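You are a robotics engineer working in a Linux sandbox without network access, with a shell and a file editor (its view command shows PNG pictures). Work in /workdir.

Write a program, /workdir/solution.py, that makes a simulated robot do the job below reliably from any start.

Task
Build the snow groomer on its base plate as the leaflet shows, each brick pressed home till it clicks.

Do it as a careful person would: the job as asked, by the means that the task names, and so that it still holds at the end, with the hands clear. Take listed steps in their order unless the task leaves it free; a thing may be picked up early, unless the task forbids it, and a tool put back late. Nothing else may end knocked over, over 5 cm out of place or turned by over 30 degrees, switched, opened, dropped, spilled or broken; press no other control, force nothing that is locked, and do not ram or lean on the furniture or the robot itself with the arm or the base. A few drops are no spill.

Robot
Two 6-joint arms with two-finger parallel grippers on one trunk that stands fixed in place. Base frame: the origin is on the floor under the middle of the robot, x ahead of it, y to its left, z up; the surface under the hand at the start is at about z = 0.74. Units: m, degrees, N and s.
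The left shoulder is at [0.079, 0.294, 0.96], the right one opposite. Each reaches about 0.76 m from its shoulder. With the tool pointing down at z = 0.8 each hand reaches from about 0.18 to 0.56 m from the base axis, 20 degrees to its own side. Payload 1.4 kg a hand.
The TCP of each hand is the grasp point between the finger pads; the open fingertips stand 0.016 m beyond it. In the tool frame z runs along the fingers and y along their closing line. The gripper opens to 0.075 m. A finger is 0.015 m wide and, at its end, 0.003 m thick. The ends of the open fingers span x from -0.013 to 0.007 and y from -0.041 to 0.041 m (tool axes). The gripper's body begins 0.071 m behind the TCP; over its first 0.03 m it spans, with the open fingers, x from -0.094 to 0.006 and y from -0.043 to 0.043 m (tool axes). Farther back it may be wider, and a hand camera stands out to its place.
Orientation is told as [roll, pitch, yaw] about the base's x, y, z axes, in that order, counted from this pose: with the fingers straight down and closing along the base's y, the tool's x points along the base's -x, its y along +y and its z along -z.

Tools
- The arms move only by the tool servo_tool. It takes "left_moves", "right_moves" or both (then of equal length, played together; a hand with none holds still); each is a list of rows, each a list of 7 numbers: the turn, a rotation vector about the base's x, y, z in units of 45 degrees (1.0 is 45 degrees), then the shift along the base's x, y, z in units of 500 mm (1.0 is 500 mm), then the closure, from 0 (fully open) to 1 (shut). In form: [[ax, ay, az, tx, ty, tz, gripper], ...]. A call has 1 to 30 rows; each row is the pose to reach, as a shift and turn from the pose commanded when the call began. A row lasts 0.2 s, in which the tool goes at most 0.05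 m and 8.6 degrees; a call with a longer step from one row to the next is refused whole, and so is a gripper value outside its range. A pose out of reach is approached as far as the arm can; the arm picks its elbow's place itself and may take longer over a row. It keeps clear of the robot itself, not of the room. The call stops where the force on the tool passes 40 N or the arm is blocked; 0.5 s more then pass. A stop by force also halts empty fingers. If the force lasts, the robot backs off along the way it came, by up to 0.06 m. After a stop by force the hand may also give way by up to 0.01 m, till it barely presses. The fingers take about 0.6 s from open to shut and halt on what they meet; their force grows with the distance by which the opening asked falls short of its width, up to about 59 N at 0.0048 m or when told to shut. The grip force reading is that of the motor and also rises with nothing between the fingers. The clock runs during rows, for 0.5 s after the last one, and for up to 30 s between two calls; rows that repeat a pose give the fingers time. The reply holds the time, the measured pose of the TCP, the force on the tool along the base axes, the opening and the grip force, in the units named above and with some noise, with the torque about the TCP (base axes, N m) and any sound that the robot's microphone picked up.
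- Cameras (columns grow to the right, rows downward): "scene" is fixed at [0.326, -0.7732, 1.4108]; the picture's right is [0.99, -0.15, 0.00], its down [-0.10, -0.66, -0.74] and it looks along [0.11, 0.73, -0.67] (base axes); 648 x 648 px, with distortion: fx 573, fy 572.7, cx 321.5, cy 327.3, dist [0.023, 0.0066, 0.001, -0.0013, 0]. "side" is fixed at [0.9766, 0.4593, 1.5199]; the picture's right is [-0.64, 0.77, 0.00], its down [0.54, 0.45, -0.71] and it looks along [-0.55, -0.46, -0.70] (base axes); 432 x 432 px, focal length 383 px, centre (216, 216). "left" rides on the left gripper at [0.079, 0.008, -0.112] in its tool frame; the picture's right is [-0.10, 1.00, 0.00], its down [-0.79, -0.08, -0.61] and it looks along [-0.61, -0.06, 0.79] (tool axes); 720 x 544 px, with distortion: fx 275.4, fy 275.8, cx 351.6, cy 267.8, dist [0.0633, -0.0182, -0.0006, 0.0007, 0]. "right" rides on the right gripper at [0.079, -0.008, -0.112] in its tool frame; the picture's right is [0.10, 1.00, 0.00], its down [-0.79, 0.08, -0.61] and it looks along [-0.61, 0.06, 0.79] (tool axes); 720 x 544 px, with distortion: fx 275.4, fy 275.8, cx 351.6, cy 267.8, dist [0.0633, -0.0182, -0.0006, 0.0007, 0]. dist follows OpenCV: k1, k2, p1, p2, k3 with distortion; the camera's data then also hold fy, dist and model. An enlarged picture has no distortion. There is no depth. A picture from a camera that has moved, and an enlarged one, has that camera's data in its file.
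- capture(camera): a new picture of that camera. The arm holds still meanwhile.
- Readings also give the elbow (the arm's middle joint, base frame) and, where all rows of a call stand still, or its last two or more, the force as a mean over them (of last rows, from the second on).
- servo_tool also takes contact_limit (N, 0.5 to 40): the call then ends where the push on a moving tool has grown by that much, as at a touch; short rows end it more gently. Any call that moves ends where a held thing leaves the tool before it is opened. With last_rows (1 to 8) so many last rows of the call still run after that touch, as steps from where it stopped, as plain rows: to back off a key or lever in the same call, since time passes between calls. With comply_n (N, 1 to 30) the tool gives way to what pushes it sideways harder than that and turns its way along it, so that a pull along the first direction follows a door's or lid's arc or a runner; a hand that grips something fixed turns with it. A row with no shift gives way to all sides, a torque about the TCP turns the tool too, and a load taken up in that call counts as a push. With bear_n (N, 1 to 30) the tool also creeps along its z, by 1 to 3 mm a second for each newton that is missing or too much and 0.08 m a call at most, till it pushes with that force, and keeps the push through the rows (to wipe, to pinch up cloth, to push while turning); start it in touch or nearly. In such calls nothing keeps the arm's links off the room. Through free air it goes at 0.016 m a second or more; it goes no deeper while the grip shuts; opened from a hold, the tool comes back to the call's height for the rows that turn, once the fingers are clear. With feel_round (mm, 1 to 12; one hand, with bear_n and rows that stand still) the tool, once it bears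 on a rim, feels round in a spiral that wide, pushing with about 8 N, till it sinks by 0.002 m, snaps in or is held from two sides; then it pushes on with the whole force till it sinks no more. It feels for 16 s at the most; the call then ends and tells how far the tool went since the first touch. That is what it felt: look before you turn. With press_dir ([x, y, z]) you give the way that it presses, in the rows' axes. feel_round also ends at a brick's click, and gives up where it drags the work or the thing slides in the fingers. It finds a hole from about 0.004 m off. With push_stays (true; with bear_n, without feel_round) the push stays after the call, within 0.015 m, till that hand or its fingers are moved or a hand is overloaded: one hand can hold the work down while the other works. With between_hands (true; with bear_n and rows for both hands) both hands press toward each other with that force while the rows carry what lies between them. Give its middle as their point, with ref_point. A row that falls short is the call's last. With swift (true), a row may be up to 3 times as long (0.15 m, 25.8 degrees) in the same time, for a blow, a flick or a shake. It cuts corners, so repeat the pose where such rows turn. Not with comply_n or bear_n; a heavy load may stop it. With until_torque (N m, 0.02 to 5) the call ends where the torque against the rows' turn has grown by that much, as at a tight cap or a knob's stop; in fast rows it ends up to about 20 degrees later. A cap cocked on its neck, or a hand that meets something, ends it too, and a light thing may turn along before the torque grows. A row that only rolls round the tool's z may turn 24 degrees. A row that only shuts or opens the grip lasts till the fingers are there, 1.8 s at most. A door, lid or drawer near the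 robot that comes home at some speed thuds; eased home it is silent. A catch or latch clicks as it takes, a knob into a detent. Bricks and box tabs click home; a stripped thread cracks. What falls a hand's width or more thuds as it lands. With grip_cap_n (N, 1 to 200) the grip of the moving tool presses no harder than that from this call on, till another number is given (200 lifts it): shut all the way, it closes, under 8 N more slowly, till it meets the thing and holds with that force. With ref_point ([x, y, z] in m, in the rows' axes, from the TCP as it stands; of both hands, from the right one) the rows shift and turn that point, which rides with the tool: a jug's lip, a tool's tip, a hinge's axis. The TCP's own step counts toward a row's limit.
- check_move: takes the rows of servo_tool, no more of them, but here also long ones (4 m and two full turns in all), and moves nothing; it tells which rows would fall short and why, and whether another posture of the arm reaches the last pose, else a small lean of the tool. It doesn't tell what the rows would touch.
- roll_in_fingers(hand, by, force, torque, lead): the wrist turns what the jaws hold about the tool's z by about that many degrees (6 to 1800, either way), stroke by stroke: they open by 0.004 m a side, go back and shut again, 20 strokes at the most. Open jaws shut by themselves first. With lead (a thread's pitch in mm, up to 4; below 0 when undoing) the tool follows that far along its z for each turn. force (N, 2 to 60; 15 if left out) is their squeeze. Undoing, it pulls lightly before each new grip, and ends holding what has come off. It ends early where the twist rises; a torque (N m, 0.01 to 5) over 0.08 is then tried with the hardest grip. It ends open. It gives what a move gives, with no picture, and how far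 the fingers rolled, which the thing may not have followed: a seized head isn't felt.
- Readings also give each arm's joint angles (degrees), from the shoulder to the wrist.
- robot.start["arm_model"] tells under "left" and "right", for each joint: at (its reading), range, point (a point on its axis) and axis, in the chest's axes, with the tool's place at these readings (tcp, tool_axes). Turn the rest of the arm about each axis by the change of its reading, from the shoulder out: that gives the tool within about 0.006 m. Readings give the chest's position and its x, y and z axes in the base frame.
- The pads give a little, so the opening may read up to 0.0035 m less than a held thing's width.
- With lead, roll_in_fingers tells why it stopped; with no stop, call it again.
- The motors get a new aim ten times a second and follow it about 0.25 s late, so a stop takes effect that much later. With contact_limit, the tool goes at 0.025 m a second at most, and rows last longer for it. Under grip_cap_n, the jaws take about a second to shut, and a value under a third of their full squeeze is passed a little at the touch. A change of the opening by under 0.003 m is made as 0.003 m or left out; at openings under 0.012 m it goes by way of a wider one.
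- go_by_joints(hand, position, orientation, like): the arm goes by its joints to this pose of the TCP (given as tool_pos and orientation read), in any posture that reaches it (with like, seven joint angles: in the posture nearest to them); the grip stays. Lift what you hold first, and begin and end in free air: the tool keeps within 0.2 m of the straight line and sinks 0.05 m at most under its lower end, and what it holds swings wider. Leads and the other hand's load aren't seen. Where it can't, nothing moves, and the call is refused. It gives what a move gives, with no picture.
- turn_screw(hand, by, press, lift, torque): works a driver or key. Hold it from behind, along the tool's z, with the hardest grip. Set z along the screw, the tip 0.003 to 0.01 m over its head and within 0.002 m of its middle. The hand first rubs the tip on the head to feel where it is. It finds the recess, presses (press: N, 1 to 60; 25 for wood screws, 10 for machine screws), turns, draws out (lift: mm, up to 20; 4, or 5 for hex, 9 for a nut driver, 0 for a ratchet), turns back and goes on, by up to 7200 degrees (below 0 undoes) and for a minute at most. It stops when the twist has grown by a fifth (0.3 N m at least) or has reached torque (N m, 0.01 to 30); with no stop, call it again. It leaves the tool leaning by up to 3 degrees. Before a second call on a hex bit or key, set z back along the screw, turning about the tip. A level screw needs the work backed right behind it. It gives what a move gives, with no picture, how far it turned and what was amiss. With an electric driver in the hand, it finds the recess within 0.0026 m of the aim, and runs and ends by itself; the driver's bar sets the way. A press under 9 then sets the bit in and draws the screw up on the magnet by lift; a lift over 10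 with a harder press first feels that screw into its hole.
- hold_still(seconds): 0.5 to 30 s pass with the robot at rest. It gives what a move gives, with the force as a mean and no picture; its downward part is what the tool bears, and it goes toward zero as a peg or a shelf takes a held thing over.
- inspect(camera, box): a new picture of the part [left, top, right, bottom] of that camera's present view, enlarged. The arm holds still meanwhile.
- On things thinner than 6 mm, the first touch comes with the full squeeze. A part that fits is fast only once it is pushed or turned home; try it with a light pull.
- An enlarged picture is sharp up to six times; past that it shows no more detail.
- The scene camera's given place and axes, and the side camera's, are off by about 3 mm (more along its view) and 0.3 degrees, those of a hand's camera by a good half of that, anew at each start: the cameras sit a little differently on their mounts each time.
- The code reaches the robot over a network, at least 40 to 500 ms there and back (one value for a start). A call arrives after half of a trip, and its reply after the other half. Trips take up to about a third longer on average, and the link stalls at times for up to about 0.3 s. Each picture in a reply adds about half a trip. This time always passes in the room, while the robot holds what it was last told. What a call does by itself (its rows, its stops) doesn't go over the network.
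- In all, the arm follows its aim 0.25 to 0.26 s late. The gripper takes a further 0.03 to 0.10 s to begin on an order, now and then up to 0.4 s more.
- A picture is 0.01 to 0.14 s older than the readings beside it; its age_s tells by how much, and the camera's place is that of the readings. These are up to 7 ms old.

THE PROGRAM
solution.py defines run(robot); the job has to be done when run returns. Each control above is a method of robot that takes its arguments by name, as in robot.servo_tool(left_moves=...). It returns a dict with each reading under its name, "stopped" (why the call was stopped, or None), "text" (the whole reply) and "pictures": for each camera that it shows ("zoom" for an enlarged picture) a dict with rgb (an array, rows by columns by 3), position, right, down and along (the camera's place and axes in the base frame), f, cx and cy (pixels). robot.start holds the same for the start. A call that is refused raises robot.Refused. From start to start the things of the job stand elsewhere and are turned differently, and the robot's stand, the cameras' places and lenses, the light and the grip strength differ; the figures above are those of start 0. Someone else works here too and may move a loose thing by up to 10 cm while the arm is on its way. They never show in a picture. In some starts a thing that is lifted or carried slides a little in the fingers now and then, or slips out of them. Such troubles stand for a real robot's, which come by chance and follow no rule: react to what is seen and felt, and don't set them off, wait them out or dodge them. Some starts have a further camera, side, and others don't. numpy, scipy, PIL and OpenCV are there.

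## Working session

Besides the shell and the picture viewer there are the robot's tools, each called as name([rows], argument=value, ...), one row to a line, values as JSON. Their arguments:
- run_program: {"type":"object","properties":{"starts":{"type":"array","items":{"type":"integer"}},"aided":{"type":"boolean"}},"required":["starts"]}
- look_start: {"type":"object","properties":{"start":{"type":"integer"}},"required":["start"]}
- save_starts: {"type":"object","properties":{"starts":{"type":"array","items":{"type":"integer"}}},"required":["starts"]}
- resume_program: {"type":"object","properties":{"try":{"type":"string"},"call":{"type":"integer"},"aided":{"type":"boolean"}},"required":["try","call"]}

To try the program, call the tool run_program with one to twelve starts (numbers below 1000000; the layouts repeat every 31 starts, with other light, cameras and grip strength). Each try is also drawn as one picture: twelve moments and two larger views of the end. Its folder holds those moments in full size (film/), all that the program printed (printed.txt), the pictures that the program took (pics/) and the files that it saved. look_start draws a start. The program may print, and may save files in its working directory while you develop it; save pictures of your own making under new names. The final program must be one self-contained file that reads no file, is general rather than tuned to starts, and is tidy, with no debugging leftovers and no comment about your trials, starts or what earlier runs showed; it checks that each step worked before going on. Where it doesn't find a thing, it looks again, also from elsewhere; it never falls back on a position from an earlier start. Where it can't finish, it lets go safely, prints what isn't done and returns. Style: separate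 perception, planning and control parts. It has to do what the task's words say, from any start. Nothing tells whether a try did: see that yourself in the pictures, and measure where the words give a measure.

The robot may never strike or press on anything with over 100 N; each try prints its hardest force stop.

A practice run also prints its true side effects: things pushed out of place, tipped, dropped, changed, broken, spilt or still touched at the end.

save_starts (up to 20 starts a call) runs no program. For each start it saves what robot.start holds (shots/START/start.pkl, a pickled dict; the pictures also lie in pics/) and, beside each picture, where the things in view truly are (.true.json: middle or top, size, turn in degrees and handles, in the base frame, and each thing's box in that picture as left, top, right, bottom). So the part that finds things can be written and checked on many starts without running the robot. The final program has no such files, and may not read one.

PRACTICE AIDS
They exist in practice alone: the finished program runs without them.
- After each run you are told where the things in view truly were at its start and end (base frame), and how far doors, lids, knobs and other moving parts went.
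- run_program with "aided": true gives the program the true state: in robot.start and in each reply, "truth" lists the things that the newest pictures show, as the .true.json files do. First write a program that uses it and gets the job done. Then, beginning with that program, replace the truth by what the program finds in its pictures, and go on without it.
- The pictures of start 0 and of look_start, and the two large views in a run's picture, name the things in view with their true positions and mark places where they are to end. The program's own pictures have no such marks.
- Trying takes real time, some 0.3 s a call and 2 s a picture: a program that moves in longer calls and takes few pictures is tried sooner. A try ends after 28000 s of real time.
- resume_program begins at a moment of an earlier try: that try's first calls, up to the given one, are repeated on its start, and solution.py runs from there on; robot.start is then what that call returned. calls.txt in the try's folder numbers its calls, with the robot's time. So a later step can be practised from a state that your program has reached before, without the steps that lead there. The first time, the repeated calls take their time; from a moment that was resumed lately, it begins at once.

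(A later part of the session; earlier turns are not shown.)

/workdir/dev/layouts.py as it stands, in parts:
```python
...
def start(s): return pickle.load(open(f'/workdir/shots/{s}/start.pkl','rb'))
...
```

```bash
cd /workdir; cat src/h_arm.py src/j_job.py
```

```text
# ======================================================================================
# Control: moving and looking with one arm
# ======================================================================================

class Mishap(Exception):
    """A step went wrong; what the world no longer knows has been struck from it."""


class OutOfReach(Mishap):
    """A closer look has shown that the step can't be taken as planned."""


class Link:
    """Passes calls to the robot and keeps its newest readings."""

    def __init__(self, robot):
        self.robot, self.readings = robot, dict(robot.start)
        self.clicks = self.pops = 0     # a brick clicks as it goes home and pops if it comes loose again

    @property
    def bricks_home(self):
        return self.clicks - self.pops

    def call(self, name, **arguments):
        try:
            reply = getattr(self.robot, name)(**arguments)
        except self.robot.Refused as refusal:
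            raise Mishap(f"the robot refused a call: {refusal}") from None
        self.readings.update(reply)
        heard = str(reply.get("heard", ""))
        self.clicks += heard.count("click")
        self.pops += heard.count("pop")
        return reply


def zoom_box(view, points, least, most_zoom=5.5):
    """A box of the view's proportions round these points, no smaller than `least` pixels across."""
    pixels = view.project(points).clip(0, view.size)
    low, high = pixels.min(0), pixels.max(0)
    share = np.clip(max(((high - low) / view.size).max(), least / view.size[0]), 1 / most_zoom, 1)
    half = view.size * share / 2
    middle = np.clip((low + high) / 2, half, view.size - half)
    return [int(round(edge)) for edge in np.r_[middle - half, middle + half]]


class Camera:
    def __init__(self, link, name):
        self.link, self.name = link, name
        self.lens = View(link.readings["pictures"][name])

    def look(self, points=None, least=0):
        """A new picture, enlarged round the points if any are given."""
        if points is None:
            return View(self.link.call("capture", camera=self.name)["pictures"][self.name])
        box = zoom_box(self.lens, points, least)
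        return View(self.link.call("inspect", camera=self.name, box=box)["pictures"]["zoom"])


class Arm(Camera):
    """One arm and its camera. Poses given to it and told by it are true ones, as far as its errors are known."""

    ROW_SHIFT, ROW_TURN = 0.04, np.radians(7.5)
    STIFFNESS = np.array([300, 300, 200, 12, 12, 12])       # of the joints' motors, N m to a radian

    def __init__(self, link, name):
        super().__init__(link, name)
        kinematics = Kinematics(link.readings["arm_model"][name], np.array(link.readings["chest position"]))
        self.model = ArmModel(kinematics, inv(self.read) @ self.lens.told)
        self.closure = 0.0

    def __repr__(self):
        return self.name + " hand"

    def reading(self, what):
        return self.link.readings[f"{self.name}_{what}"]

    @property
    def read(self):
        rotation = Rotation.from_euler("xyz", self.reading("orientation"), degrees=True).as_matrix()
        return frame(self.reading("tool_pos"), rotation @ TOOL_DOWN)

    @property
    def q(self):
        return np.radians(self.reading("joint angles"))[self.model.kinematics.used]

    @property
    def opening(self):
        return float(self.reading("opening"))

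    @property
    def force(self):
        return np.array(self.reading("contact_force"))

    @property
    def pose(self):
        return self.model.correction(self.q) @ self.read

    def as_read(self, pose):
        """What the readings will tell when the hand truly has this pose."""
        q = self.model.joints(pose)
        return inv(self.model.correction(self.q if np.isnan(q).any() else q)) @ pose

    def play(self, reads, **options):
        """Sends a list of read poses as the rows of one call."""
        now = self.read
        rows = [[*(np.degrees(rotvec(p[:3, :3] @ now[:3, :3].T)) / 45), *((p - now)[:3, 3] / 0.5), self.closure]
                for p in reads]
        return self.link.call("servo_tool", **{self.name + "_moves": np.array(rows).tolist()}, **options)

    def rows_through(self, reads, row_shift):
        rows, start = [], self.read
        for goal in reads:
            distance, angle = gap(start, goal)
            count = int(np.ceil(max(distance / row_shift, angle / self.ROW_TURN, 1e-9)))
            rows += [between(start, goal, k / count) for k in range(1, count + 1)]
            start = goal
        return rows

    def move(self, *goals, row_shift=ROW_SHIFT, **options):
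        """Goes through the poses in straight lines; ends early where a call is stopped."""
        rows = self.rows_through([self.as_read(goal) for goal in goals], row_shift)
        while True:
            reply = self.play(rows[:30], **options)
            if len(rows) <= 30 or reply["stopped"] or "out of reach" in reply["text"]:
                return reply
            rows = self.rows_through(rows[30:], row_shift * 1.01)

    def bear(self, force, rows, **options):
        """Creeps down, for so many rows, till it pushes with that force."""
        return self.play([self.read] * rows, bear_n=force, press_dir=(-UP).tolist(), **options)

    def press(self, force, point):
        """Pushes straight down through a point with about that force, while the hand rests on something.

        The motors are soft, so each joint is sent ahead by as much as its share of the load makes it give."""
        kinematics, q, push = self.model.kinematics, self.q, -force * UP
        torque = -np.array(self.reading("wrist_torque"))
        exerted = np.r_[-max(self.force[2], 0) * UP, torque]
        wanted = np.r_[push, torque + 0.8 * (np.cross(point - self.pose[:3, 3], push) - torque)]
        old, new = (q + kinematics.torques(q, wrench) / self.STIFFNESS for wrench in (exerted, wanted))
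        step = displacement(kinematics.forward(old), kinematics.forward(new))
        count = max(4, int(np.linalg.norm(step[3:]) / self.ROW_TURN) + 1)
        return self.play([displaced(self.read, step * min(k / count, 1)) for k in range(1, count + 3)])

    def set_opening(self, opening):
        """The opening that the next rows will ask for."""
        self.closure = float(np.clip(1 - opening / OPEN, 0, 1))

    def grip(self, opening, **options):
        self.set_opening(opening)
        return self.play([self.read], **options)

    def placed(self, view):
        """Puts a view of this hand's camera where it truly was."""
        view.tool = self.model.correction(view.q) @ view.read
        view.pose, view.leeway = view.tool @ self.model.true_mount(), self.model.leeway
        return view

    def mounted(self, view):
        """Places a new view and marks what the hand hides in it."""
        mount = self.model.true_mount()
        view.q, view.read = self.q, view.told @ inv(self.model.mount)
        self.placed(view)
        view.blockers = [hull_planes(apply(inv(mount), block)) for block in hand_blocks(self.opening, 0.001)]
        view.hand_mask = np.any([silhouette(view, apply(view.tool, block))
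                                 for block in hand_blocks(self.opening, 0.004)], axis=0)
        return view

    def look(self, points=None, least=0):
        self.lens.pose = self.pose @ self.model.true_mount()
        return self.mounted(super().look(points, least))


# ======================================================================================
# The job
# ======================================================================================

class Job:
    PATIENCE = 16       # mishaps before it gives up

    def __init__(self, robot):
        link = Link(robot)
        self.world = World()
        self.hands = [Hand(link, name, self.world) for name in ("right", "left")]
        self.fixed = [Camera(link, name) for name in ("scene", "side") if name in robot.start["pictures"]]
        self.planner = Planner([hand.model for hand in self.hands], self.world)
        self.active = self.hands[0]
        self.given_up = 0       # clicks that are missing in spite of pressing

    def use(self, hand):
        """Gives the table to one hand, or to none."""
        for other in self.hands:
            if other is not hand:
                other.park()
        self.active = hand or self.active
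        return hand

    def calibrate(self):
        """Each hand looks at the plate from several postures, which tells where it truly is for given readings."""
        world, sightings = self.world, []

        def sight(hand, pose, wides):
            hand.go(pose, 0.06)
            wides.append(hand.look())
            found = find_plate(hand, wides[-1], world)
            if found:
                plate, view = found
                sightings.append(Sighting(hand.model, view.q, view.read, inv(view.pose) @ plate))
                world.plate = calibrate(sightings)
                world.table = world.plate[2, 3]
            return found

        views = [camera.lens for camera in self.fixed]
        for hand in self.hands:
            self.use(hand)
            wides, inward = [], -np.sign(hand.model.base[1])
            if not any(sight(hand, stance(hand.model, inward * azimuth, radius, 0.3, 25), wides)
                       for azimuth, radius in ((0, 0.22), (20, 0.3), (35, 0.36), (-15, 0.36))):
                raise Mishap(f"the {hand} finds no base plate")
            for pose in calibration_poses(hand.model, world.plate, 5):
                sight(hand, pose, wides)
            hand.model.tips = find_fingertips(wides, hand.model.mount, hand.opening)
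            world.plate = calibrate(sightings)
            hand.model.leeway = np.array([0.03, 0.03, 0.01, 0.02, 0.02, 0.2])
            self.look_round(hand, stance(hand.model, 0, 0.22, 0.32, 22), own_side=True)
            views += map(hand.placed, wides)
        if scatter(sightings, world.plate) > 0.005:
            raise Mishap("the sightings of the base plate don't agree")
        return views

    def compare_shades(self, views):
        """Glare and shadows mislead in any one view, so black, grey and white are told apart over many."""
        for view in views:
            for brick, shade in shades_in(view, self.world.lookalikes(), self.world.table).items():
                brick.shades.append(shade)
        self.world.name_by_shade()

    def look_round(self, camera, pose=None, own_side=False):
        """Brings the world up to date with what one camera sees."""
        world = self.world
        self.use(None if pose is None else camera)
        if pose is not None:
            camera.go(pose, 0.04)
        wide = camera.look()
        colours = Colours(wide, world.table)
        world.mat.add(wide, colours, world.table)
        if world.plate_lost:
            found = find_plate(camera, wide, world)
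            if not found:
                return
            world.plate, world.plate_lost, self.planner.site = world.level(found[0]), False, None
        world.loose[:] = [brick for brick in world.loose if not is_gone(wide, colours, brick.shape, brick.pose)]
        finds = find_bricks(camera, wide, colours, world, lambda spot: not own_side or spot[1] * camera.model.base[1] > -0.005)
        world.add(finds)

    def take_stock(self):
        """Looks from one place after another till the plate and all bricks that are still needed are found."""
        hands = sorted(self.hands, key=lambda hand: hand is not self.active)
        places = [(hand, stance(hand.model, 0, 0.22, 0.32, 22)) for hand in hands] + [(camera, None) for camera in self.fixed]
        places += [(hand, stance(hand.model, -np.sign(hand.model.base[1]) * azimuth, radius, height, tilt))
                   for radius, height, tilt in ((0.38, 0.24, 35), (0.24, 0.18, 5), (0.48, 0.16, 40))
                   for hand in hands for azimuth in (25, -5, -30)]
        for camera, pose in places:
            self.look_round(camera, pose)
            if not self.world.plate_lost and not self.world.missing():
                return

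    def seek_dropped(self):
        """Looks for a brick that got away near where it last was."""
        world, hand = self.world, self.active
        brick = world.dropped.pop()
        hand.set_opening(OPEN)
        hand.rise(0.03)
        view = hand.look(apply(brick.pose, box_points((-0.07, -0.07, -0.04), (0.07, 0.07, 0))), 200)
        find = find_stray(view, brick.shape, brick.pose, world)
        if find:
            world.place(brick, find.pose)
            world.loose.append(brick)

    def hand_for(self, hold):
        return self.use(next(hand for hand in self.hands if hand.model is hold.arm))

    def carry_out(self, step):
        hand = self.hand_for(step.hold)
        if step.brick is None:
            hand.drag(step.hold.grasp, step.goal)
            return
        hand.pick(step.brick, step.hold.grasp)
        if step.seat:
            Insertion(hand, step.seat, step.goal).run()
        else:
            self.put(hand, step.goal)

    def put(self, hand, goal):
        try:
            hand.put(goal)
        except Mishap:
            if hand.load:
                self.planner.bad_spots = np.r_[self.planner.bad_spots, [goal[:3, 3]]]
            raise

    def set_aside(self, hand):
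        load = hand.load
        grasp = replace(load.grasp, pose=inv(load.held), approach=inv(load.held))
        load.brick.pose = self.world.level(hand.pose @ load.held)
        step = self.planner.set_aside(load.brick, Hold(0, hand.model, grasp))
        if not step:
            raise Mishap(f"there is no room for the {load.brick.shape}")
        self.put(self.use(hand), step.goal)

    def press_home(self):
        """Presses on the newest brick and, if one has come loose, on the others too, till no click is missing."""
        built, link = self.world.built, self.active.link
        for seat in built[::-1] if link.pops or self.given_up else built[-1:]:
            for hold in self.planner.tamps(seat):
                if self.active.unclicked > 0:
                    self.hand_for(hold).tamp(hold.grasp)
            if self.active.unclicked > self.given_up and seat is built[-1]:
                self.active.check_seat(seat)
        self.given_up = max(self.active.unclicked, 0)

    def look_closer(self):
        """Makes sure of where the bricks for the next seat are; from afar they may seem out of reach."""
        for brick in [b for b in self.world.loose if b.shape is self.world.to_build()[0].shape]:
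            hand = min(self.hands, key=lambda hand: np.linalg.norm(brick.pose[:2, 3] - hand.model.base))
            x, y = brick.pose[:2, 3] - hand.model.base
            self.use(hand).set_opening(OPEN)
            hand.go(stance(hand.model, np.degrees(np.arctan2(y, x)), np.clip(np.hypot(x, y) - 0.12, 0.25, 0.58), 0.11, 40))
            hand.locate_brick(brick, brick.pose, 0.02)

    def recover(self, doubt):
        """Frees the hands and makes sure of where things are."""
        world = self.world
        if world.plate_lost:
            self.take_stock()
        for hand in self.hands:
            if hand.load:
                self.set_aside(hand)
        while world.dropped:
            self.seek_dropped()
        if doubt or any(seat.shape in world.missing() for seat in world.to_build()[:1]):
            self.take_stock()

    def plan(self):
        step = self.planner.next_step()
        if step is None:
            self.look_closer()
            step = self.planner.next_step()
        return step

    def build(self):
        world, doubt, mishaps, dead_ends = self.world, False, 0, 0
        for _ in range(150):
            step = None
            try:
                self.recover(doubt)
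                doubt = False
                self.given_up = min(self.given_up, max(self.active.unclicked, 0))
                if self.active.unclicked > (self.given_up if world.to_build() else 0):
                    self.press_home()
                if not world.to_build():
                    return
                step = self.plan()
                dead_ends = dead_ends + 1 if step is None else 0
                if step is None:
                    raise Mishap("no way on is seen")
                self.carry_out(step)
            except Mishap as mishap:
                print(mishap)
                doubt, mishaps = not isinstance(mishap, OutOfReach), mishaps + 1
                if step:
                    self.planner.shun(step)
                if mishaps > self.PATIENCE or dead_ends > 1:
                    return

    def prepare(self):
        for _ in range(3):
            try:
                views = self.calibrate()
                if self.world.missing():
                    self.take_stock()
                self.compare_shades(views)
                return True
            except Mishap as mishap:
                print(mishap)
        return False

    def finish(self):
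        """Frees the hands, takes them away and tells what isn't done."""
        for hand in self.hands:
            try:
                if hand.load:
                    hand.lower(raised(hand.pose, self.world.table - (hand.pose @ hand.load.held)[2, 3]), 0)
                    hand.put_down()
                hand.park()
            except Mishap as mishap:
                print(mishap)
        for seat in self.world.to_build():
            print(f"not done: the {seat.shape} of step {seat.step}")
        if self.active.unclicked > 0:
            print(f"not done: {self.active.unclicked} of the bricks on the plate didn't click")

    def run(self):
        if self.prepare():
            self.build()
        self.finish()


def run(robot):
    Job(robot).run()
```

```bash
cd /workdir; cat src/i_work.py
```

```text
# ======================================================================================
# Control: taking, setting down and pressing home
# ======================================================================================

FIRM, HARD = (18, 30), (36, 46)     # steps of a push, N; the robot's own limit cuts the last one short


@dataclass
class Load:
    brick: Brick
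    grasp: Grasp
    held: np.ndarray        # the brick's pose in the tool's frame
    score: float = 1.0
    seen: bool = True


class Hand(Arm):
    """An arm with its skills. Each looks before it acts, checks the outcome and raises Mishap if that is wrong."""

    def __init__(self, link, name, world):
        super().__init__(link, name)
        self.world, self.load, self.parked = world, None, False

    def hold(self, load):
        self.load, self.world.in_hand = load, load and load.brick

    def mounted(self, view):
        view = super().mounted(view)
        if self.load:
            view.hand_mask |= covered(view, [(self.load.brick.shape, view.tool @ self.load.held)], 0.003)
        return view

    # ---- getting about

    def checked(self, reply):
        if self.load and ("left the tool" in reply["text"] or self.opening < self.load.grasp.width - 0.006):
            brick = self.load.brick
            brick.pose = self.pose @ self.load.held
            self.world.dropped.append(brick)
            self.hold(None)
            raise Mishap(f"the {brick.shape} slipped out of the {self}")
        return reply

    def go(self, goal, over=0.012):
        """Goes up, across and down to the goal, clear of all known things."""
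        points = hand_points(0.03, OPEN)
        if self.load:
            points = np.r_[points, apply(self.load.held, footing(self.load.brick.shape))]
        self.parked = False
        poses = route(self.model, self.pose, goal, points, self.world, over)
        if self.checked(self.move(*poses, row_shift=0.026 if self.load else self.ROW_SHIFT))["stopped"]:
            raise Mishap(f"the {self} was stopped on its way")

    def park(self):
        if not self.parked:
            self.go(stance(self.model, 25 * np.sign(self.model.base[1]), 0.24, 0.26, 15), 0.04)
            self.parked = True

    def rise(self, height):
        """Goes straight up. What is left of a push takes up part of the way, so it goes on till it is there."""
        goal = within_reach(self.model, raised(self.pose, height))
        for _ in range(5):
            self.checked(self.move(goal, row_shift=0.015))
            if (goal - self.pose)[2, 3] < 0.003:
                break

    def ease(self, point):
        """Takes a push through that point off, down to a light touch."""
        for _ in range(4):
            self.checked(self.press(max(2.5, self.force[2] - 24), point))
            if self.force[2] < 5.5:
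                break

    def lower(self, goal, short):
        """Goes down to the goal gently; tells whether something held it up by more than `short`."""
        for limit in (10, 18):
            if not self.checked(self.move(goal, row_shift=0.005, contact_limit=limit))["stopped"] or self.force[2] > 6:
                break
        return (self.pose - goal)[2, 3] > short

    # ---- taking

    def aim(self, pose, grasp, locate):
        """Hovers over a thing till a look confirms where it is; returns its pose as this hand sees it."""
        over = 0.016 if grasp.touch else 0.028
        self.set_opening(grasp.opening)
        self.go(raised(pose @ grasp.approach, over + 0.008))
        for span in (0.016, 0.005, 0.004):
            pose = locate(pose, span)
            if reach_margin(self.model, pose @ grasp.approach) < 0.5:
                raise OutOfReach(f"the {self} doesn't reach far enough")
            hover = raised(pose @ grasp.approach, over)
            if span < 0.01 and np.linalg.norm((hover - self.pose)[:2, 3]) < 0.003:
                break
            self.move(hover)
        return pose

    def straddle(self, pose, grasp, locate):
        """Sets the fingertips down on the face beside two rows of studs; returns the thing's pose then."""
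        target = pose @ grasp.approach
        self.move(raised(target, -0.0025), row_shift=0.005)
        for _ in range(6):
            pose = locate(pose, 0.004)
            target = pose @ grasp.approach
            miss = (self.pose - target)[:3, 3]
            if miss[2] < 0.0012 and abs(miss @ target[:3, 1]) < 0.0022 and np.linalg.norm(miss[:2]) < 0.003:
                return pose
            target = shifted(target, miss * [0.3, 0.3, 0])
            self.move(raised(self.pose, 0.01), raised(target, 0.01), raised(target, -0.0025), row_shift=0.005)
        self.rise(0.03)
        raise Mishap(f"the {self} doesn't get its fingertips down beside the studs")

    def take(self, pose, grasp, locate):
        """Shuts the fingers on a thing that `locate` finds near this pose; returns its pose in the tool's frame."""
        pose = self.aim(pose, grasp, locate)
        if grasp.touch:
            pose = self.straddle(pose, grasp, locate)
        elif self.lower(pose @ grasp.approach, 0.0045):
            self.rise(0.03)
            raise Mishap(f"the {self} touched something on its way down")
        self.grip(0)
        width = self.opening
        if not -0.0042 < width - grasp.width < 0.002:
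            self.grip(grasp.opening)
            self.rise(0.035)
            raise Mishap(f"the {self} shut at {width * 1000:.0f} mm instead of {grasp.width * 1000:.0f} mm")
        held = inv(self.pose) @ pose @ grasp.approach @ inv(grasp.pose)
        held[1, 3] = inv(grasp.pose)[1, 3]
        return held

    def locate_brick(self, brick, pose, span):
        """Looks for a loose brick within `span` of this pose; returns its pose as this hand sees it."""
        world, shape = self.world, brick.shape
        view = self.look(apply(pose, shape.outline * (1 + (span + 0.004) / shape.half.min() * np.r_[1, 1, 0])), 150)
        pose, score = fit_near(view, shape, pose, span, world.things(brick))
        if score < 0.45:
            world.loose.remove(brick)
            raise Mishap(f"the {shape} isn't where it was")
        world.place(brick, pose)
        return pose

    def pick(self, brick, grasp):
        held = self.take(brick.pose, grasp, functools.partial(self.locate_brick, brick))
        self.world.loose.remove(brick)
        self.hold(Load(brick, grasp, held))
        self.rise(0.03)
        self.look_at_load()

    def look_at_load(self, more=NO_POINTS):
        """Measures how the brick sits in the fingers, in a view that also shows the further points."""
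        load = self.load
        view = self.look(np.r_[apply(self.pose @ load.held, load.brick.shape.outline * 1.3), more], 150)
        held, score = fit_held(view, load.brick.shape, load.held, load.score)
        load.seen = score > 0.35
        if load.seen:
            load.held, load.score = held, score
        return view

    # ---- setting down

    def let_go(self, opening):
        """Opens while it still pushes lightly, so that the fingers don't prise up what they held."""
        self.hold(None)
        self.grip(opening)
        if self.opening < opening - 0.002:
            self.grip(self.opening)         # fingers that strain against studs would lift the plate
        self.rise(0.042)

    def put_down(self):
        load = self.load
        self.checked(self.bear(4, 7))
        self.world.place(load.brick, self.pose @ load.held)
        self.world.loose.append(load.brick)
        self.let_go(load.grasp.opening)

    def put(self, goal):
        self.go(raised(goal, 0.03) @ inv(self.load.held))
        self.look_at_load()
        if self.lower(goal @ inv(self.load.held), 0.01):
            self.rise(0.03)
            raise Mishap(f"something is in the way of the {self.load.brick.shape}")
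        self.put_down()

    # ---- the plate

    def locate_plate(self, guesses, span, view=None, others=()):
        world = self.world
        view = view or self.look(apply(guesses[0], BASE_PLATE.corners * 1.2), 300)
        pose, score = fit_model(view, world.model(), guesses, [*others, *world.bricks()], span)
        world.plate_lost = score < (0.5 if span > 0.004 else 0.35)
        if world.plate_lost:
            raise Mishap("the base plate isn't where it was")
        world.plate = world.level(pose)
        return pose

    def track_plate(self, pose, span):
        return self.locate_plate([pose], 0.6 * span)

    def drag(self, grasp, goal):
        """Slides the plate over the mat by two rows of its studs."""
        world = self.world
        held = self.take(world.plate, grasp, self.track_plate)
        slack = inv(world.plate) @ self.pose @ held
        reply = self.move(*(plate_path(world.plate, goal, 9)[1:] @ slack @ inv(held)), row_shift=0.012)
        world.plate = world.level(self.pose @ held)
        self.ease(self.pose[:3, 3])
        self.let_go(grasp.opening)
        self.locate_plate([world.plate], 0.008)
        if reply["stopped"]:
            raise Mishap("the base plate didn't slide all the way")

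    # ---- the model

    @property
    def unclicked(self):
        return len(self.world.built) - self.link.bricks_home

    def tamp(self, poke):
        """Presses on the model with the shut fingertips, harder and harder, till no click is missing."""
        target = self.aim(self.world.plate, poke, self.track_plate) @ poke.pose
        self.move(raised(target, -STUD_HEIGHT - 0.003), row_shift=0.005)
        tips = apply(self.pose, PAD)
        spot = tips[tips[:, 2] < tips[:, 2].min() + 0.002].mean(0)
        for force in FIRM + HARD:
            if self.unclicked > 0 and gap(self.pose, target)[0] < 0.018:
                self.press(force, spot)
        self.ease(spot)
        self.rise(0.04)

    def check_seat(self, seat):
        """Looks at the model. A brick that hasn't clicked and plainly isn't in its seat counts as loose again."""
        world = self.world
        view = self.look(apply(world.plate, BASE_PLATE.corners * 1.2), 300)
        plate = self.locate_plate([world.plate], 0.009, view)
        others = [(shape, plate @ pose) for shape, pose in world.model(seat)] + world.bricks()
        pose = elsewhere(view, seat.shape, plate @ seat.pose, others)
        if pose is not None:
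            world.built.remove(seat)
            world.dropped.append(Brick(seat.shape, pose))
            raise Mishap(f"the {seat.shape} isn't in its seat")


class Insertion:
    """Brings the brick in a hand over its place, lines it up by sight and presses it onto the studs."""

    HOVER = STUD_HEIGHT + 0.003
    NEAR, WIDE = 0.003, 0.009       # how far from where it is thought to be the plate is looked for
    TRIES = 8

    def __init__(self, hand, seat, place):
        self.hand, self.world, self.seat, self.place = hand, hand.world, seat, place
        self.load, self.plate = hand.load, hand.world.plate
        self.touching = False

    @property
    def clicked(self):
        return self.hand.unclicked < 0

    @property
    def brick(self):
        return self.hand.pose @ self.load.held

    def tool_for(self, shift):
        """The tool's pose with the brick shifted so from its place, in the plate's axes."""
        return self.plate @ shifted(self.place, shift) @ inv(self.load.held)

    def measure(self, span=NEAR, along=False):
        """Looks at brick and plate in one picture; returns the brick's pose from its place.

        With `along`, the plate may have gone along with the brick."""
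        reach, rim = (0.045, BASE_PLATE.half) if span == self.NEAR else (0.11, BASE_PLATE.half + 0.02)
        around = (self.place[:2, 3] + box_points((-reach, -reach), (reach, reach))).clip(-rim, rim)
        view = self.hand.look_at_load(apply(self.plate, np.c_[around, [THIN] * len(around)]))
        if not self.load.seen:
            raise Mishap(f"the {self.seat.shape} doesn't show in the {self.hand} as it should")
        brick, guesses = view.tool @ self.load.held, [self.plate]
        if self.touching and along:     # the arm bends under a push, so the brick tells the plate's height
            guesses = [raised(self.plate, (inv(self.plate @ self.place) @ brick)[2, 3] - STUD_HEIGHT)]
        if along:
            guesses.append(raised(brick, -0.001) @ inv(self.place))
        self.plate = self.hand.locate_plate(guesses, span, view, [(self.seat.shape, brick)])
        return inv(self.plate @ self.place) @ brick

    def measure_anew(self):
        self.measure(self.WIDE, along=True)
        return self.measure()

    def offset(self, error):
        """How far sideways this pose takes the brick's worst socket from its stud."""
        sockets = self.seat.shape.studs * [1, 1, 0]
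        return np.linalg.norm((apply(error, sockets) - sockets)[:, :2], axis=1).max()

    def on_studs(self, error):
        return error[2, 3] < 0.0025 and self.offset(error) < 0.0015 or error[2, 3] < 0.0034 and self.offset(error) < 0.0006

    def finger_room(self, opening):
        return spare_room(built_before(self.seat), self.place @ inv(self.load.held), self.load.grasp, opening).min()

    def way_in(self):
        """The shift at which the brick is over its neighbours and clear of their walls."""
        blocks, foot = built_before(self.seat), apply(raised(self.place, self.HOVER), footing(self.seat.shape))
        asides = sorted(box_points((-0.003, -0.003), (0.003, 0.003), 0.0029), key=np.linalg.norm)
        aside = max(asides, key=lambda a: min(blocks.room(foot + np.r_[a, 0]).min().round(4), 0.0028))
        return np.r_[aside, self.HOVER + max(blocks.lift(foot, 0.012), 0)]

    def approach(self):
        hand, shift = self.hand, self.way_in()
        hand.go(self.tool_for(shift + UP * 0.013))
        self.measure(self.WIDE)
        if self.finger_room(self.load.grasp.release) < -0.0015:
            raise Mishap(f"the {self.seat.shape} sits in the fingers so that they would meet the model")
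        for _ in range(3):
            if shift[2] > self.HOVER + 0.004:
                hand.checked(hand.move(self.tool_for(shift + UP * 0.004), row_shift=0.006))
                self.measure()
            if not hand.lower(self.tool_for(np.r_[shift[:2], self.HOVER]), 0.0045):
                return
            hand.rise(0.014)
            self.measure(self.WIDE)
        hand.rise(0.03)
        raise Mishap(f"the {self.seat.shape} touches something on its way in")

    def line_up(self, error):
        """Brings the brick about over its studs. The joints stick, so a small miss is only partly made up for."""
        hand = self.hand
        for _ in range(6):
            askew = self.offset(frame(rotation=error[:3, :3])) > 0.0004 or tilt_of(error) > np.radians(1.2)
            if self.offset(error) < 0.0011 and not askew:
                break
            goal = self.tool_for(UP * np.clip(error[2, 3], self.HOVER - 0.001, self.HOVER + 0.002))
            if hand.model.margin(goal) < 0:
                raise OutOfReach(f"the {hand} doesn't reach the place of the {self.seat.shape}")
            hand.checked(hand.move(between(hand.pose, goal, 0.75), row_shift=0.006))
            error = self.measure()
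        return error

    def land(self, error):
        self.touching = True
        self.hand.checked(self.hand.move(raised(self.hand.pose, -error[2, 3]), row_shift=0.004))

    def push(self, forces):
        for force in forces:
            if not self.clicked:
                self.hand.checked(self.hand.press(force, self.brick[:3, 3]))

    def press_in(self):
        """Presses the brick down where it is; tells whether it went onto its studs."""
        self.push(FIRM)
        if not self.clicked and not self.on_studs(self.measure(along=True)):
            return False
        self.push(HARD)
        return True

    def feel_in(self):
        """Feels round for the studs; tells whether the brick went onto them."""
        self.push([9])
        self.hand.checked(self.hand.bear(15, 5, feel_round=8))
        return self.clicked or self.offset(self.measure_anew()) < 0.0015 and self.press_in()

    def lift(self):
        """Lifts the brick off the studs' tops and returns its pose from its place."""
        self.hand.ease(self.brick[:3, 3])
        self.hand.rise(0.007)
        self.touching, self.plate = False, self.world.plate
        return self.measure_anew()

    def engage(self):
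        """Gets the brick's sockets onto the studs and pushes it down; tells whether that worked."""
        error = self.measure()
        for _ in range(self.TRIES):
            self.land(self.line_up(error))
            if self.press_in() or self.feel_in():
                return True
            error = self.lift()
            if self.on_studs(error):        # it holds after all, and the plate has come up with it
                self.land(raised(error, 0.008))
                self.push(FIRM + HARD)
                return True
        return False

    def run(self):
        hand, grasp = self.hand, self.load.grasp
        self.approach()
        try:
            engaged = self.engage()
        except Mishap:
            if not (hand.load and self.touching):
                raise
            engaged = True      # it may hold on the studs, and lifting it would lift the plate
            self.push(FIRM)
        if not engaged:
            hand.rise(0.04)
            raise Mishap(f"the {self.seat.shape} doesn't go onto its studs")
        hand.ease(self.brick[:3, 3])
        self.world.plate = self.world.level(self.brick @ inv(self.place))
        hand.let_go(grasp.opening if self.finger_room(grasp.opening) > 0 else grasp.release)
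        self.world.built.append(self.seat)
        hand.locate_plate([self.world.plate], 0.009)
```

```bash
cd /workdir; cat dev/trace.py; cat dev/tools.py; cat exp/comp.py; cat dev/build.sh dev/load.py; ls dev exp data
```

```text
# ---- dev-only tracing (appended to the solution in practice builds)
import pickle, time, traceback, resource
TRACE = open('trace.txt', 'w') if __name__ != 'offline' else None
LOG = []
def say(*a):
    print('[%d]' % (len(LOG) - 1), *a, file=TRACE, flush=True)
def fmt(T, n=1): return ' '.join('%.*f' % (n, x) for x in np.r_[T[:3, 3] * 1e3, np.degrees(rotvec(T))])
def tilt_name(g): return '%d/%d%s%s' % (round(np.degrees(np.arcsin(np.clip(-g.pose[2, 0], -1, 1)))), round(g.width * 1e3), 't' * g.touch, 'k' * (not np.allclose(g.pose, g.approach)))
def wrap_method(cls, name, before=None, after=None):
    old = getattr(cls, name) if cls else globals()[name]
    def new(*a, **k):
        if before: before(*a, **k)
        r = old(*a, **k)
        if after: after(r, *a, **k)
        return r
    if cls: setattr(cls, name, new)
    else: globals()[name] = new
def _strip(r): return {k: ({c: {x: y for x, y in p.items() if x != 'rgb'} for c, p in v.items()} if k == 'pictures' else v) for k, v in r.items()}
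def _logged(r, self, name, **a):
    LOG.append((name, a, _strip(r)))
    if len(LOG) % 100 == 0: pickle.dump(LOG, open('log.pkl', 'wb'))
    extra = [x[:110] for x in r['text'].split('\n') if not x.startswith(('left_', 'right_', 'chest', 'time_s', 'right joints', 'left joints', 'taken', 'stops so far', 'stopped in')) and 'has an f, cx' not in x]
    if extra or r['stopped']: say('      ~', {k: v for k, v in a.items() if 'moves' not in k and k != 'press_dir'}, (r['stopped'] or '').split('hand): ')[-1].split('; the comm')[0].replace('the force on the tool changed by as much as was asked', 'contact'), *extra)
wrap_method(Link, '__init__', after=lambda r, self, robot: LOG.append(('start', {}, _strip(robot.start))))
wrap_method(Link, 'call', after=_logged)
wrap_method(Job, 'carry_out', before=lambda self, s: say('STEP', 'drag' if s.brick is None else ('BUILD ' if s.seat else 'relay ') + s.brick.shape.name, [h.name for h in self.hands if h.model is s.hold.arm][0], tilt_name(s.hold.grasp), 'cost %.1f' % s.cost, 'from', np.round((s.brick.pose if s.brick else self.world.plate)[:2, 3], 3), 'to', np.round(s.goal[:2, 3], 3), 't=%.0f' % self.hands[0].link.readings['time_s']))
wrap_method(None, 'fit_near', after=lambda r, view, shape, pose, span, others: say('   near %.2f' % r[1], fmt(inv(pose) @ r[0])))
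wrap_method(None, 'fit_held', after=lambda r, view, shape, held, sure: (gap(held, r[0])[0] > .0007 or gap(held, r[0])[1] > .015 or r[1] < .55) and say('   held %.2f' % r[1], fmt(inv(held) @ r[0])))
_sc = [0]
wrap_method(None, 'fit_model', after=lambda r, view, parts, poses, others=(), span=.006: (_sc.__setitem__(0, r[1]), (span > .004 or r[1] < .6) and say('   model %.2f' % r[1], fmt(inv(poses[0]) @ r[0]))))
wrap_method(Insertion, 'measure', after=lambda r, self, span=0, along=0: say('   E' + 'w' * (span > .004), fmt(r), '| off %.2f' % (1e3 * self.offset(r)), 'sc %.2f %.2f' % (self.load.score, _sc[0]), 'F', *self.hand.force))
wrap_method(Arm, 'bear', after=lambda r, self, force, rows, **k: k and say('   feel', 'F', *self.force, 'dt %.1f' % (r['time_s'] - [x[2]['time_s'] for x in LOG[:-1] if 'time_s' in x[2]][-1])))
wrap_method(Arm, 'press', after=lambda r, self, force, point: say('   press %.0f' % force, 'F', *self.force, 'T', *self.reading('wrist_torque')))
wrap_method(Hand, 'take', after=lambda r, self, pose, grasp, locate: say('   shut %.1f' % (self.opening * 1e3), fmt(inv(grasp.pose) @ inv(r))))
wrap_method(Hand, 'tamp', before=lambda self, poke: say('TAMP', self.name, (poke.pose[:3, 3] * 1e3).round(), tilt_name(poke)), after=lambda r, self, poke: say('   short', self.unclicked))
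wrap_method(None, 'elsewhere', after=lambda r, view, shape, pose, others: say('   seat', shape, r is not None and fmt(inv(pose) @ r)))
wrap_method(None, 'scatter', after=lambda r, *a: say('   scatter %.1f' % (r * 1e3)))
wrap_method(None, 'find_stray', after=lambda r, view, shape, last, world: say('STRAY', shape, r and ('%.2f' % r.score, fmt(inv(last) @ r.pose))))
wrap_method(Job, 'finish', after=lambda r, self: say('FINISH built', len(self.world.built), 'home', self.active.link.bricks_home, 't=%.0f' % self.active.link.readings['time_s'], 'plate', fmt(self.world.plate)))
wrap_method(Insertion, 'run', after=lambda r, self: say('   DONE short', len(self.world.built) - self.hand.link.bricks_home, 'q', np.degrees(self.hand.q).round()))
wrap_method(World, 'add', after=lambda r, self, finds: say('   found', ', '.join('%s %.2f/%.1f' % (f.shape.name.replace(' brick', ''), f.score, f.shade) for f in finds), '| missing', len(self.missing())))
wrap_method(Job, 'calibrate', after=lambda r, self: [say('CAL', h.name, np.degrees(h.model.values[:9]).round(1).tolist(), (h.model.values[9:] * 1e3).round(1).tolist(), 'tips', h.model.tips is not None, 'table %.4f' % self.world.table) for h in self.hands])
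wrap_method(Job, 'compare_shades', after=lambda r, self, views: [say('SHADE', b.shape.colour, b.pose[:2, 3].round(2), '%.2f' % np.median(b.shades), *np.sort(b.shades).round(1)) for b in self.world.lookalikes()])
wrap_method(Mishap, '__init__', before=lambda self, *a: say('MISHAP', *a))
_run = run
def run(robot):
    t = time.process_time()
    try:
        _run(robot)
    except Exception:
        say(traceback.format_exc()); raise
    finally:
        say('END cpu %.0f' % (time.process_time() - t), 'MB', resource.getrusage(0).ru_maxrss // 1000)
        pickle.dump(LOG, open('log.pkl', 'wb'))
# dev-only helpers, appended to experiments
import pickle
NAMES={'light blue base plate':BASE_PLATE,'yellow two-by-four sloped brick':YELLOW_SLOPE,'grey two-by-four brick':GREY_2X4,'black two-by-two sloped brick':BLACK_SLOPE,'black two-by-four brick':BLACK_2X4,'red two-by-six brick':RED_2X6,'yellow one-by-two brick':YELLOW_1X2,'white two-by-four brick':WHITE_2X4,'red two-by-four sloped brick':RED_SLOPE,'red two-by-four building plate':RED_PLATE,'orange round brick':ORANGE_ROUND,'grey round brick':GREY_ROUND}
def true_pose(t):
    s=NAMES[t['name']]
    yaw=np.radians(t['yaw'])+(0 if s.form=='slope' or s is BASE_PLATE else np.pi/2)
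    return s,upright(*t['centre'][:2],t['foot_top_z'][0],yaw)
def overlay(view,items,others=(),k=2,crop=None):
    im=cv2.resize(view.rgb[:,:,::-1],None,fx=k,fy=k,interpolation=cv2.INTER_CUBIC)
    im=(255*(im/255.)**.7).astype(np.uint8);allp=[]
    for i,(parts,pose) in enumerate(items):
        oth=list(others)+[(s,p2@p) for j,(pp,p2) in enumerate(items) if j!=i for s,p in pp]
        e=Edges(view,parts,pose,oth)
        u=(view.project(apply(pose,e.points))+.5)*k-.5;allp.append(u)
        for x in u: cv2.circle(im,tuple(np.round(x*8).astype(int)),6,[(0,255,0),(255,0,255),(0,255,255)][i%3],-1,cv2.LINE_AA,3)
    if crop is not None and len(allp[-1]):
        c=allp[-1].mean(0).astype(int);im=cv2.getRectSubPix(im,crop,(float(c[0]),float(c[1])))
    return im
def fmt(T): return np.r_[T[:3,3]*1e3,np.degrees(rotvec(T))].round(2).tolist()
LOG=[]
_init=Link.__init__
def _start(self,robot):
    _init(self,robot);LOG.append(('start',{},dict(robot.start)))
Link.__init__=_start
_call=Link.call
def _logged(self,name,**a):
    r=_call(self,name,**a)
    extra=[x for x in r['text'].split('\n') if not x.startswith(('left_','right_','chest','time_s','right joints','left joints','taken','stops so far','stopped in')) and 'has an f, cx' not in x]
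    if extra or r['stopped']: print('   [%d]'%len(LOG),(r['stopped'] or '').split('hand): ')[-1].split('; the comm')[0],*extra)
    LOG.append((name,a,{k:v for k,v in r.items()}))
    return r
Link.call=_logged
def save_log(): pickle.dump(LOG,open('log.pkl','wb'))
def tool_pose(p,yaw,pitch=0,roll=0): return frame(p,Rotation.from_euler('xyz',[roll,pitch,yaw],degrees=True).as_matrix()@TOOL_DOWN)
def truths(link):
    t=link.readings['truth'];t=t['things'] if isinstance(t,dict) else t
    return [true_pose(x) for x in t]

def jac(K,q):
    T=K.forward(q);J=np.zeros((6,6))
    for i in range(6):
        d=np.zeros(6);d[i]=1e-5;U=K.forward(q+d);J[:,i]=np.r_[(U-T)[:3,3],rotvec(U[:3,:3]@T[:3,:3].T)]/1e-5
    return J
def _run(robot):
    job=Job(robot);W=job.world;h=job.hands[0];job.use(h);S=[]
    def sight(pose):
        h.go(pose,.06);f=find_plate(h,h.look(),W)
        if f:
            S.append(Sighting(h.model,f[1].q,f[1].read,inv(f[1].pose)@f[0]));W.plate=calibrate(S);W.table=W.plate[2,3]
    sight(stance(h.model,0,.22,.3,25))
    for p in calibration_poses(h.model,W.plate,3): sight(p)
    th=robot.start['truth'];th=th['things'] if isinstance(th,dict) else th
    P=np.array([t['centre'][:2] for t in th if 'base' not in t['name']])
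    spots=job.planner.spots(.01);loc=abs(apply(inv(W.plate),spots)[:,:2])-BASE_PLATE.half
    d=np.linalg.norm(loc.clip(0),axis=1);r=np.linalg.norm(spots[:,:2]-h.model.base,axis=1)
    room=np.linalg.norm(spots[:,None,:2]-P,axis=2).min(1)
    ok=(d>.022)&(d<.035)&(r>.38)&(r<.47)&(spots[:,0]>.4)
    spot=spots[ok][room[ok].argmax()];say('spot',spot,room[ok].max())
    az=np.arctan2(*(spot[:2]-h.model.base)[::-1]);K=h.model.kinematics;OUT=[]
    C=1/np.array([300,300,200,12,12,12.])
    h.set_opening(0)
    for spin,tilt in ((0,0),(75,0),(-75,0),(0,25),(50,15),(-50,-10)):
        T=frame(spot)@frame(rotation=turn(UP*(az+np.radians(spin))))@finger_pose(tilt,0,.002)
        if h.model.margin(T)<5: say('skip',spin,tilt);continue
        h.go(raised(T,.012),.03)
        for _ in range(12):
            h.play([raised(h.read,-.002)])
            if h.force[2]>3: break
        plate=W.plate;rec=[];lead=np.zeros(6);q0=K.inverse(h.read);J=jac(K,q0)
        tip=h.read[:3,:3]@(inv(T)@frame(spot))[:3,3];e=np.array([np.cos(az),np.sin(az),0]);t=np.cross(UP,e)
        def snap(label):
            nonlocal plate
            v=h.look(apply(plate,BASE_PLATE.corners),300);plate,sc=fit_model(v,W.model(),[plate],[],.006)
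            rec.append(dict(label=label,lead=lead.copy(),read=h.read,F=h.force,M=np.array(h.reading('wrist_torque')),true=inv(plate)@v.tool,sc=sc,plate=plate))
            m=W.plate@rec[-1]['true'];m0=W.plate@rec[0]['true'];B=np.array([e,t,UP])
            say(spin,tilt,label,'F',(B@h.force).round(1),'true',(B@(m-m0)[:3,3]*1e3).round(1),np.degrees(B@rotvec(m@inv(m0))).round(1),'%.2f'%sc)
        snap('0')
        for label,F in (('15',-15*UP),('30',-30*UP),('30e',-30*UP+4*e),('30t',-30*UP+4*t),('30',-30*UP),('15',-15*UP),('0',0*UP)):
            new=C*(J.T@np.r_[F,np.cross(tip,F)]);a=K.forward(q0+lead);now=h.read;rows=[]
            for s in (.25,.5,.75,1,1,1):
                b=K.forward(q0+lead+s*(new-lead));rows.append(frame(now[:3,3]+(b-a)[:3,3],b[:3,:3]@a[:3,:3].T@now[:3,:3]))
            rep=h.play(rows);lead=new
            if rep['stopped']: say('STOP');break
            snap(label)
        OUT.append(dict(spin=spin,tilt=tilt,q0=q0,J=J,tip=tip,rec=rec,plate=W.plate,qs=[K.inverse(x['read']) for x in rec]))
        pickle.dump(OUT,open('comp.pkl','wb'))
        h.rise(.03);h.rise(.01)
    h.park()
#!/bin/bash
# usage: build.sh [extra files...]   (src + extras -> solution.py)
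cd /workdir; cat src/*.py "$@" > solution.py; python3 -m py_compile solution.py
import glob as _g
for _f in sorted(_g.glob('/workdir/src/*.py'))+['/workdir/dev/tools.py']:
    exec(compile(open(_f).read(),_f,'exec'))
np.set_printoptions(suppress=True,linewidth=200)
data:
fits_019_start62.pkl
fits_019_start63.pkl
fits_019_start64.pkl
fits_019_start65.pkl
fits_019_start67.pkl

dev:
build.sh
capture.py
collect.py
far.py
fits.py
layouts.py
load.py
logs.py
mosaic.py
moves.py
pics.py
plot.py
rect.py
replay.py
sheet.py
show.sh
stats.py
sub.py
test_plan.py
test_survey.py
tools.py
trace.py
x_feel.py
x_search.py
x_var.py

exp:
cal0.py
common.py
comp.py
dimdata.pkl
e1.py
e2.py
e3.py
e4.py
e5.py
fing.py
fit0.pkl
fit0.py
lib0.py
t1.py
t2.py
t3.py
t4.py
```

```bash
cd /workdir; cat dev/show.sh dev/stats.py dev/logs.py; python3 - <<'E'
import pickle
s=pickle.load(open('shots/3/start.pkl','rb'))
print(s.keys())
import json,glob
t=json.load(open(glob.glob('shots/3/pics/*scene.true.json')[0]))
print(json.dumps(t)[:1500])
E
```

```text
#!/bin/bash
# usage: show.sh RUN_START [from [to]]  -- compact trace
f=$(ls -d /workdir/runs/$1*)/trace.txt
awk -F'[][]' -v a=${2:-0} -v b=${3:-99999} '$2+0>=a && $2+0<=b' $f | grep -v "${SKIP:-held 0.[6-9]\|model 0.[6-9]\|near 0.[6-9]}" | sed "s/  */ /g; s/~ {.bear_n[^}]*}/~/; s/it sank and bears again, or is held from two sides/SANK/; s/ T -\?[0-9][^d]*dt/ dt/; s/the \(left\|right\) tool went since the first touch/went/; s/ | off/ off/; s/ sc / s /" | cut -c1-${W:-130}
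# per-brick summary of insertions: offset before each landing, f = feel, numbers = force asked at the click
import sys,glob,re
tot=[]
for f in sorted(glob.glob('/workdir/runs/%s*/trace.txt'%sys.argv[1])):
    out=[];cur=None;off=None;landed=False;ask=None;pend=''
    for l in open(f):
        if 'STEP' in l or 'FINISH' in l:
            if cur is not None: out.append(cur)
            m=re.search(r'STEP BUILD (\w+) (\S+) (\w+).* (left|right) (\S+)',l);cur=m and '%s%s%s%s%s:'%(m[1][:2],m[2][:3],m[3][0],m[4][0].upper(),m[5].split('/')[0]);landed=False
        if cur is None: continue
        m=re.search(r'\sE(w?) .*off ([\d.]+)',l)
        if m: off=float(m[2])
        if ' ~ ' in l: pend+='*'*l.count('click')+'P'*l.count('pop')+'S'*('passed its limit' in l)
        m=re.search(r'press (\d+) F \S+ \S+ (\S+)',l)
        if m:
            if m[1]=='18' and not landed: cur+=' %.1f'%off;landed=True
            if int(m[1])<4: landed=False
            if pend: cur+='(%s)%s'%(m[1],pend);pend=''
        if ' feel ' in l: cur+='f'+pend;pend=''
        if 'TAMP' in l: cur+=' T';landed=True
        if 'MISHAP' in l: cur+=' !'
    print(f.split('/')[-2][4:],' | '.join(out))
# offline helpers (exec after load.py)
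import os,json,glob
def load_log(run): 
    run=glob.glob('/workdir/runs/%s*'%run)[0] if not os.path.isdir(run) else run
    L=pickle.load(open(run+'/log.pkl','rb'));load_log.run=run
    return L
def with_pics(L,i):
    r=dict(L[i][2]);r['pictures']={c:dict(p,rgb=cv2.imread(pic_path(L,i,c))[:,:,::-1].copy()) for c,p in r.get('pictures',{}).items()}
    return r
def pic_path(L,i,c='zoom'):
    if i==0: return '%s/pics/000_%s.png'%(load_log.run,c)
    files=sorted((f for f in glob.glob(load_log.run+'/pics/*.png') if '/000_' not in f),key=lambda f:int(os.path.basename(f).split('_')[0]))
    return files[sum(bool(x[2].get('pictures')) for x in L[1:i])]
def read_pose(r,n): return frame(r[n+'_tool_pos'],Rotation.from_euler('xyz',r[n+'_orientation'],degrees=True).as_matrix()@TOOL_DOWN)
class Replay:
    class Refused(Exception): pass
    class End(BaseException): pass
    def __init__(s,run,stop=None):
        s.L=load_log(run);s.i=0;s.start=with_pics(s.L,0);s.stop=stop or len(s.L)-1
    def __getattr__(s,name):
        def f(**k):
            if s.i>=s.stop: raise s.End()
            s.i+=1
            assert s.L[s.i][0]==name,(s.i,s.L[s.i][0],name)
            return with_pics(s.L,s.i)
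        return f
dict_keys(['stopped', 'text', 'time_s', 'left_tool_pos', 'left_orientation', 'left_contact_force', 'left_wrist_torque', 'left_opening', 'left_grasp_force', 'left_joint angles', 'left_elbow', 'right_tool_pos', 'right_orientation', 'right_contact_force', 'right_wrist_torque', 'right_opening', 'right_grasp_force', 'right_joint angles', 'right_elbow', 'chest position', 'chest axes', 'pictures', 'arm_model'])
{"time_s": 0.0, "things": [{"name": "light blue base plate", "centre": [0.432, -0.115, 0.745], "size": [0.192, 0.128, 0.011], "yaw": 111.0, "tilt": 0, "foot_top_z": [0.74, 0.751], "box": [278, 322, 396, 408]}, {"name": "yellow two-by-four sloped brick", "centre": [0.612, -0.445, 0.752], "size": [0.032, 0.064, 0.023], "yaw": -164.0, "tilt": 0, "foot_top_z": [0.74, 0.763], "box": [141, 457, 185, 490]}, {"name": "grey two-by-four brick", "centre": [0.34, 0.2, 0.752], "size": [0.064, 0.032, 0.023], "yaw": -97.0, "tilt": 0, "foot_top_z": [0.74, 0.763], "box": [459, 299, 494, 317]}, {"name": "black two-by-two sloped brick", "centre": [0.42, -0.413, 0.752], "size": [0.032, 0.032, 0.023], "yaw": 24.0, "tilt": 0, "foot_top_z": [0.74, 0.763], "box": [169, 365, 193, 388]}, {"name": "black two-by-two sloped brick", "centre": [0.378, -0.336, 0.752], "size": [0.032, 0.032, 0.023], "yaw": 153.0, "tilt": 0, "foot_top_z": [0.74, 0.763], "box": [210, 347, 232, 365]}, {"name": "black two-by-four brick", "centre": [0.581, -0.1, 0.752], "size": [0.064, 0.032, 0.023], "yaw": -30.0, "tilt": 0, "foot_top_z": [0.74, 0.763], "box": [347, 405, 375, 445]}, {"name": "black two-by-four brick", "centre": [0.57, 0.118, 0.752], "size": [0.064, 0.032, 0.023], "yaw": 30.0, "tilt": 0, "foot_top_z": [0.74, 0.763], "box": [456, 385, 497, 422]}, {"name": "red two-by-six brick", "centre": [0.623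, 0.234, 0.752], "size": [0.096, 0.032, 0.023], "yaw": -84.0, "tilt": 0, "foot_top_z": [0.74, 0.763], "box": [519, 403, 57
```

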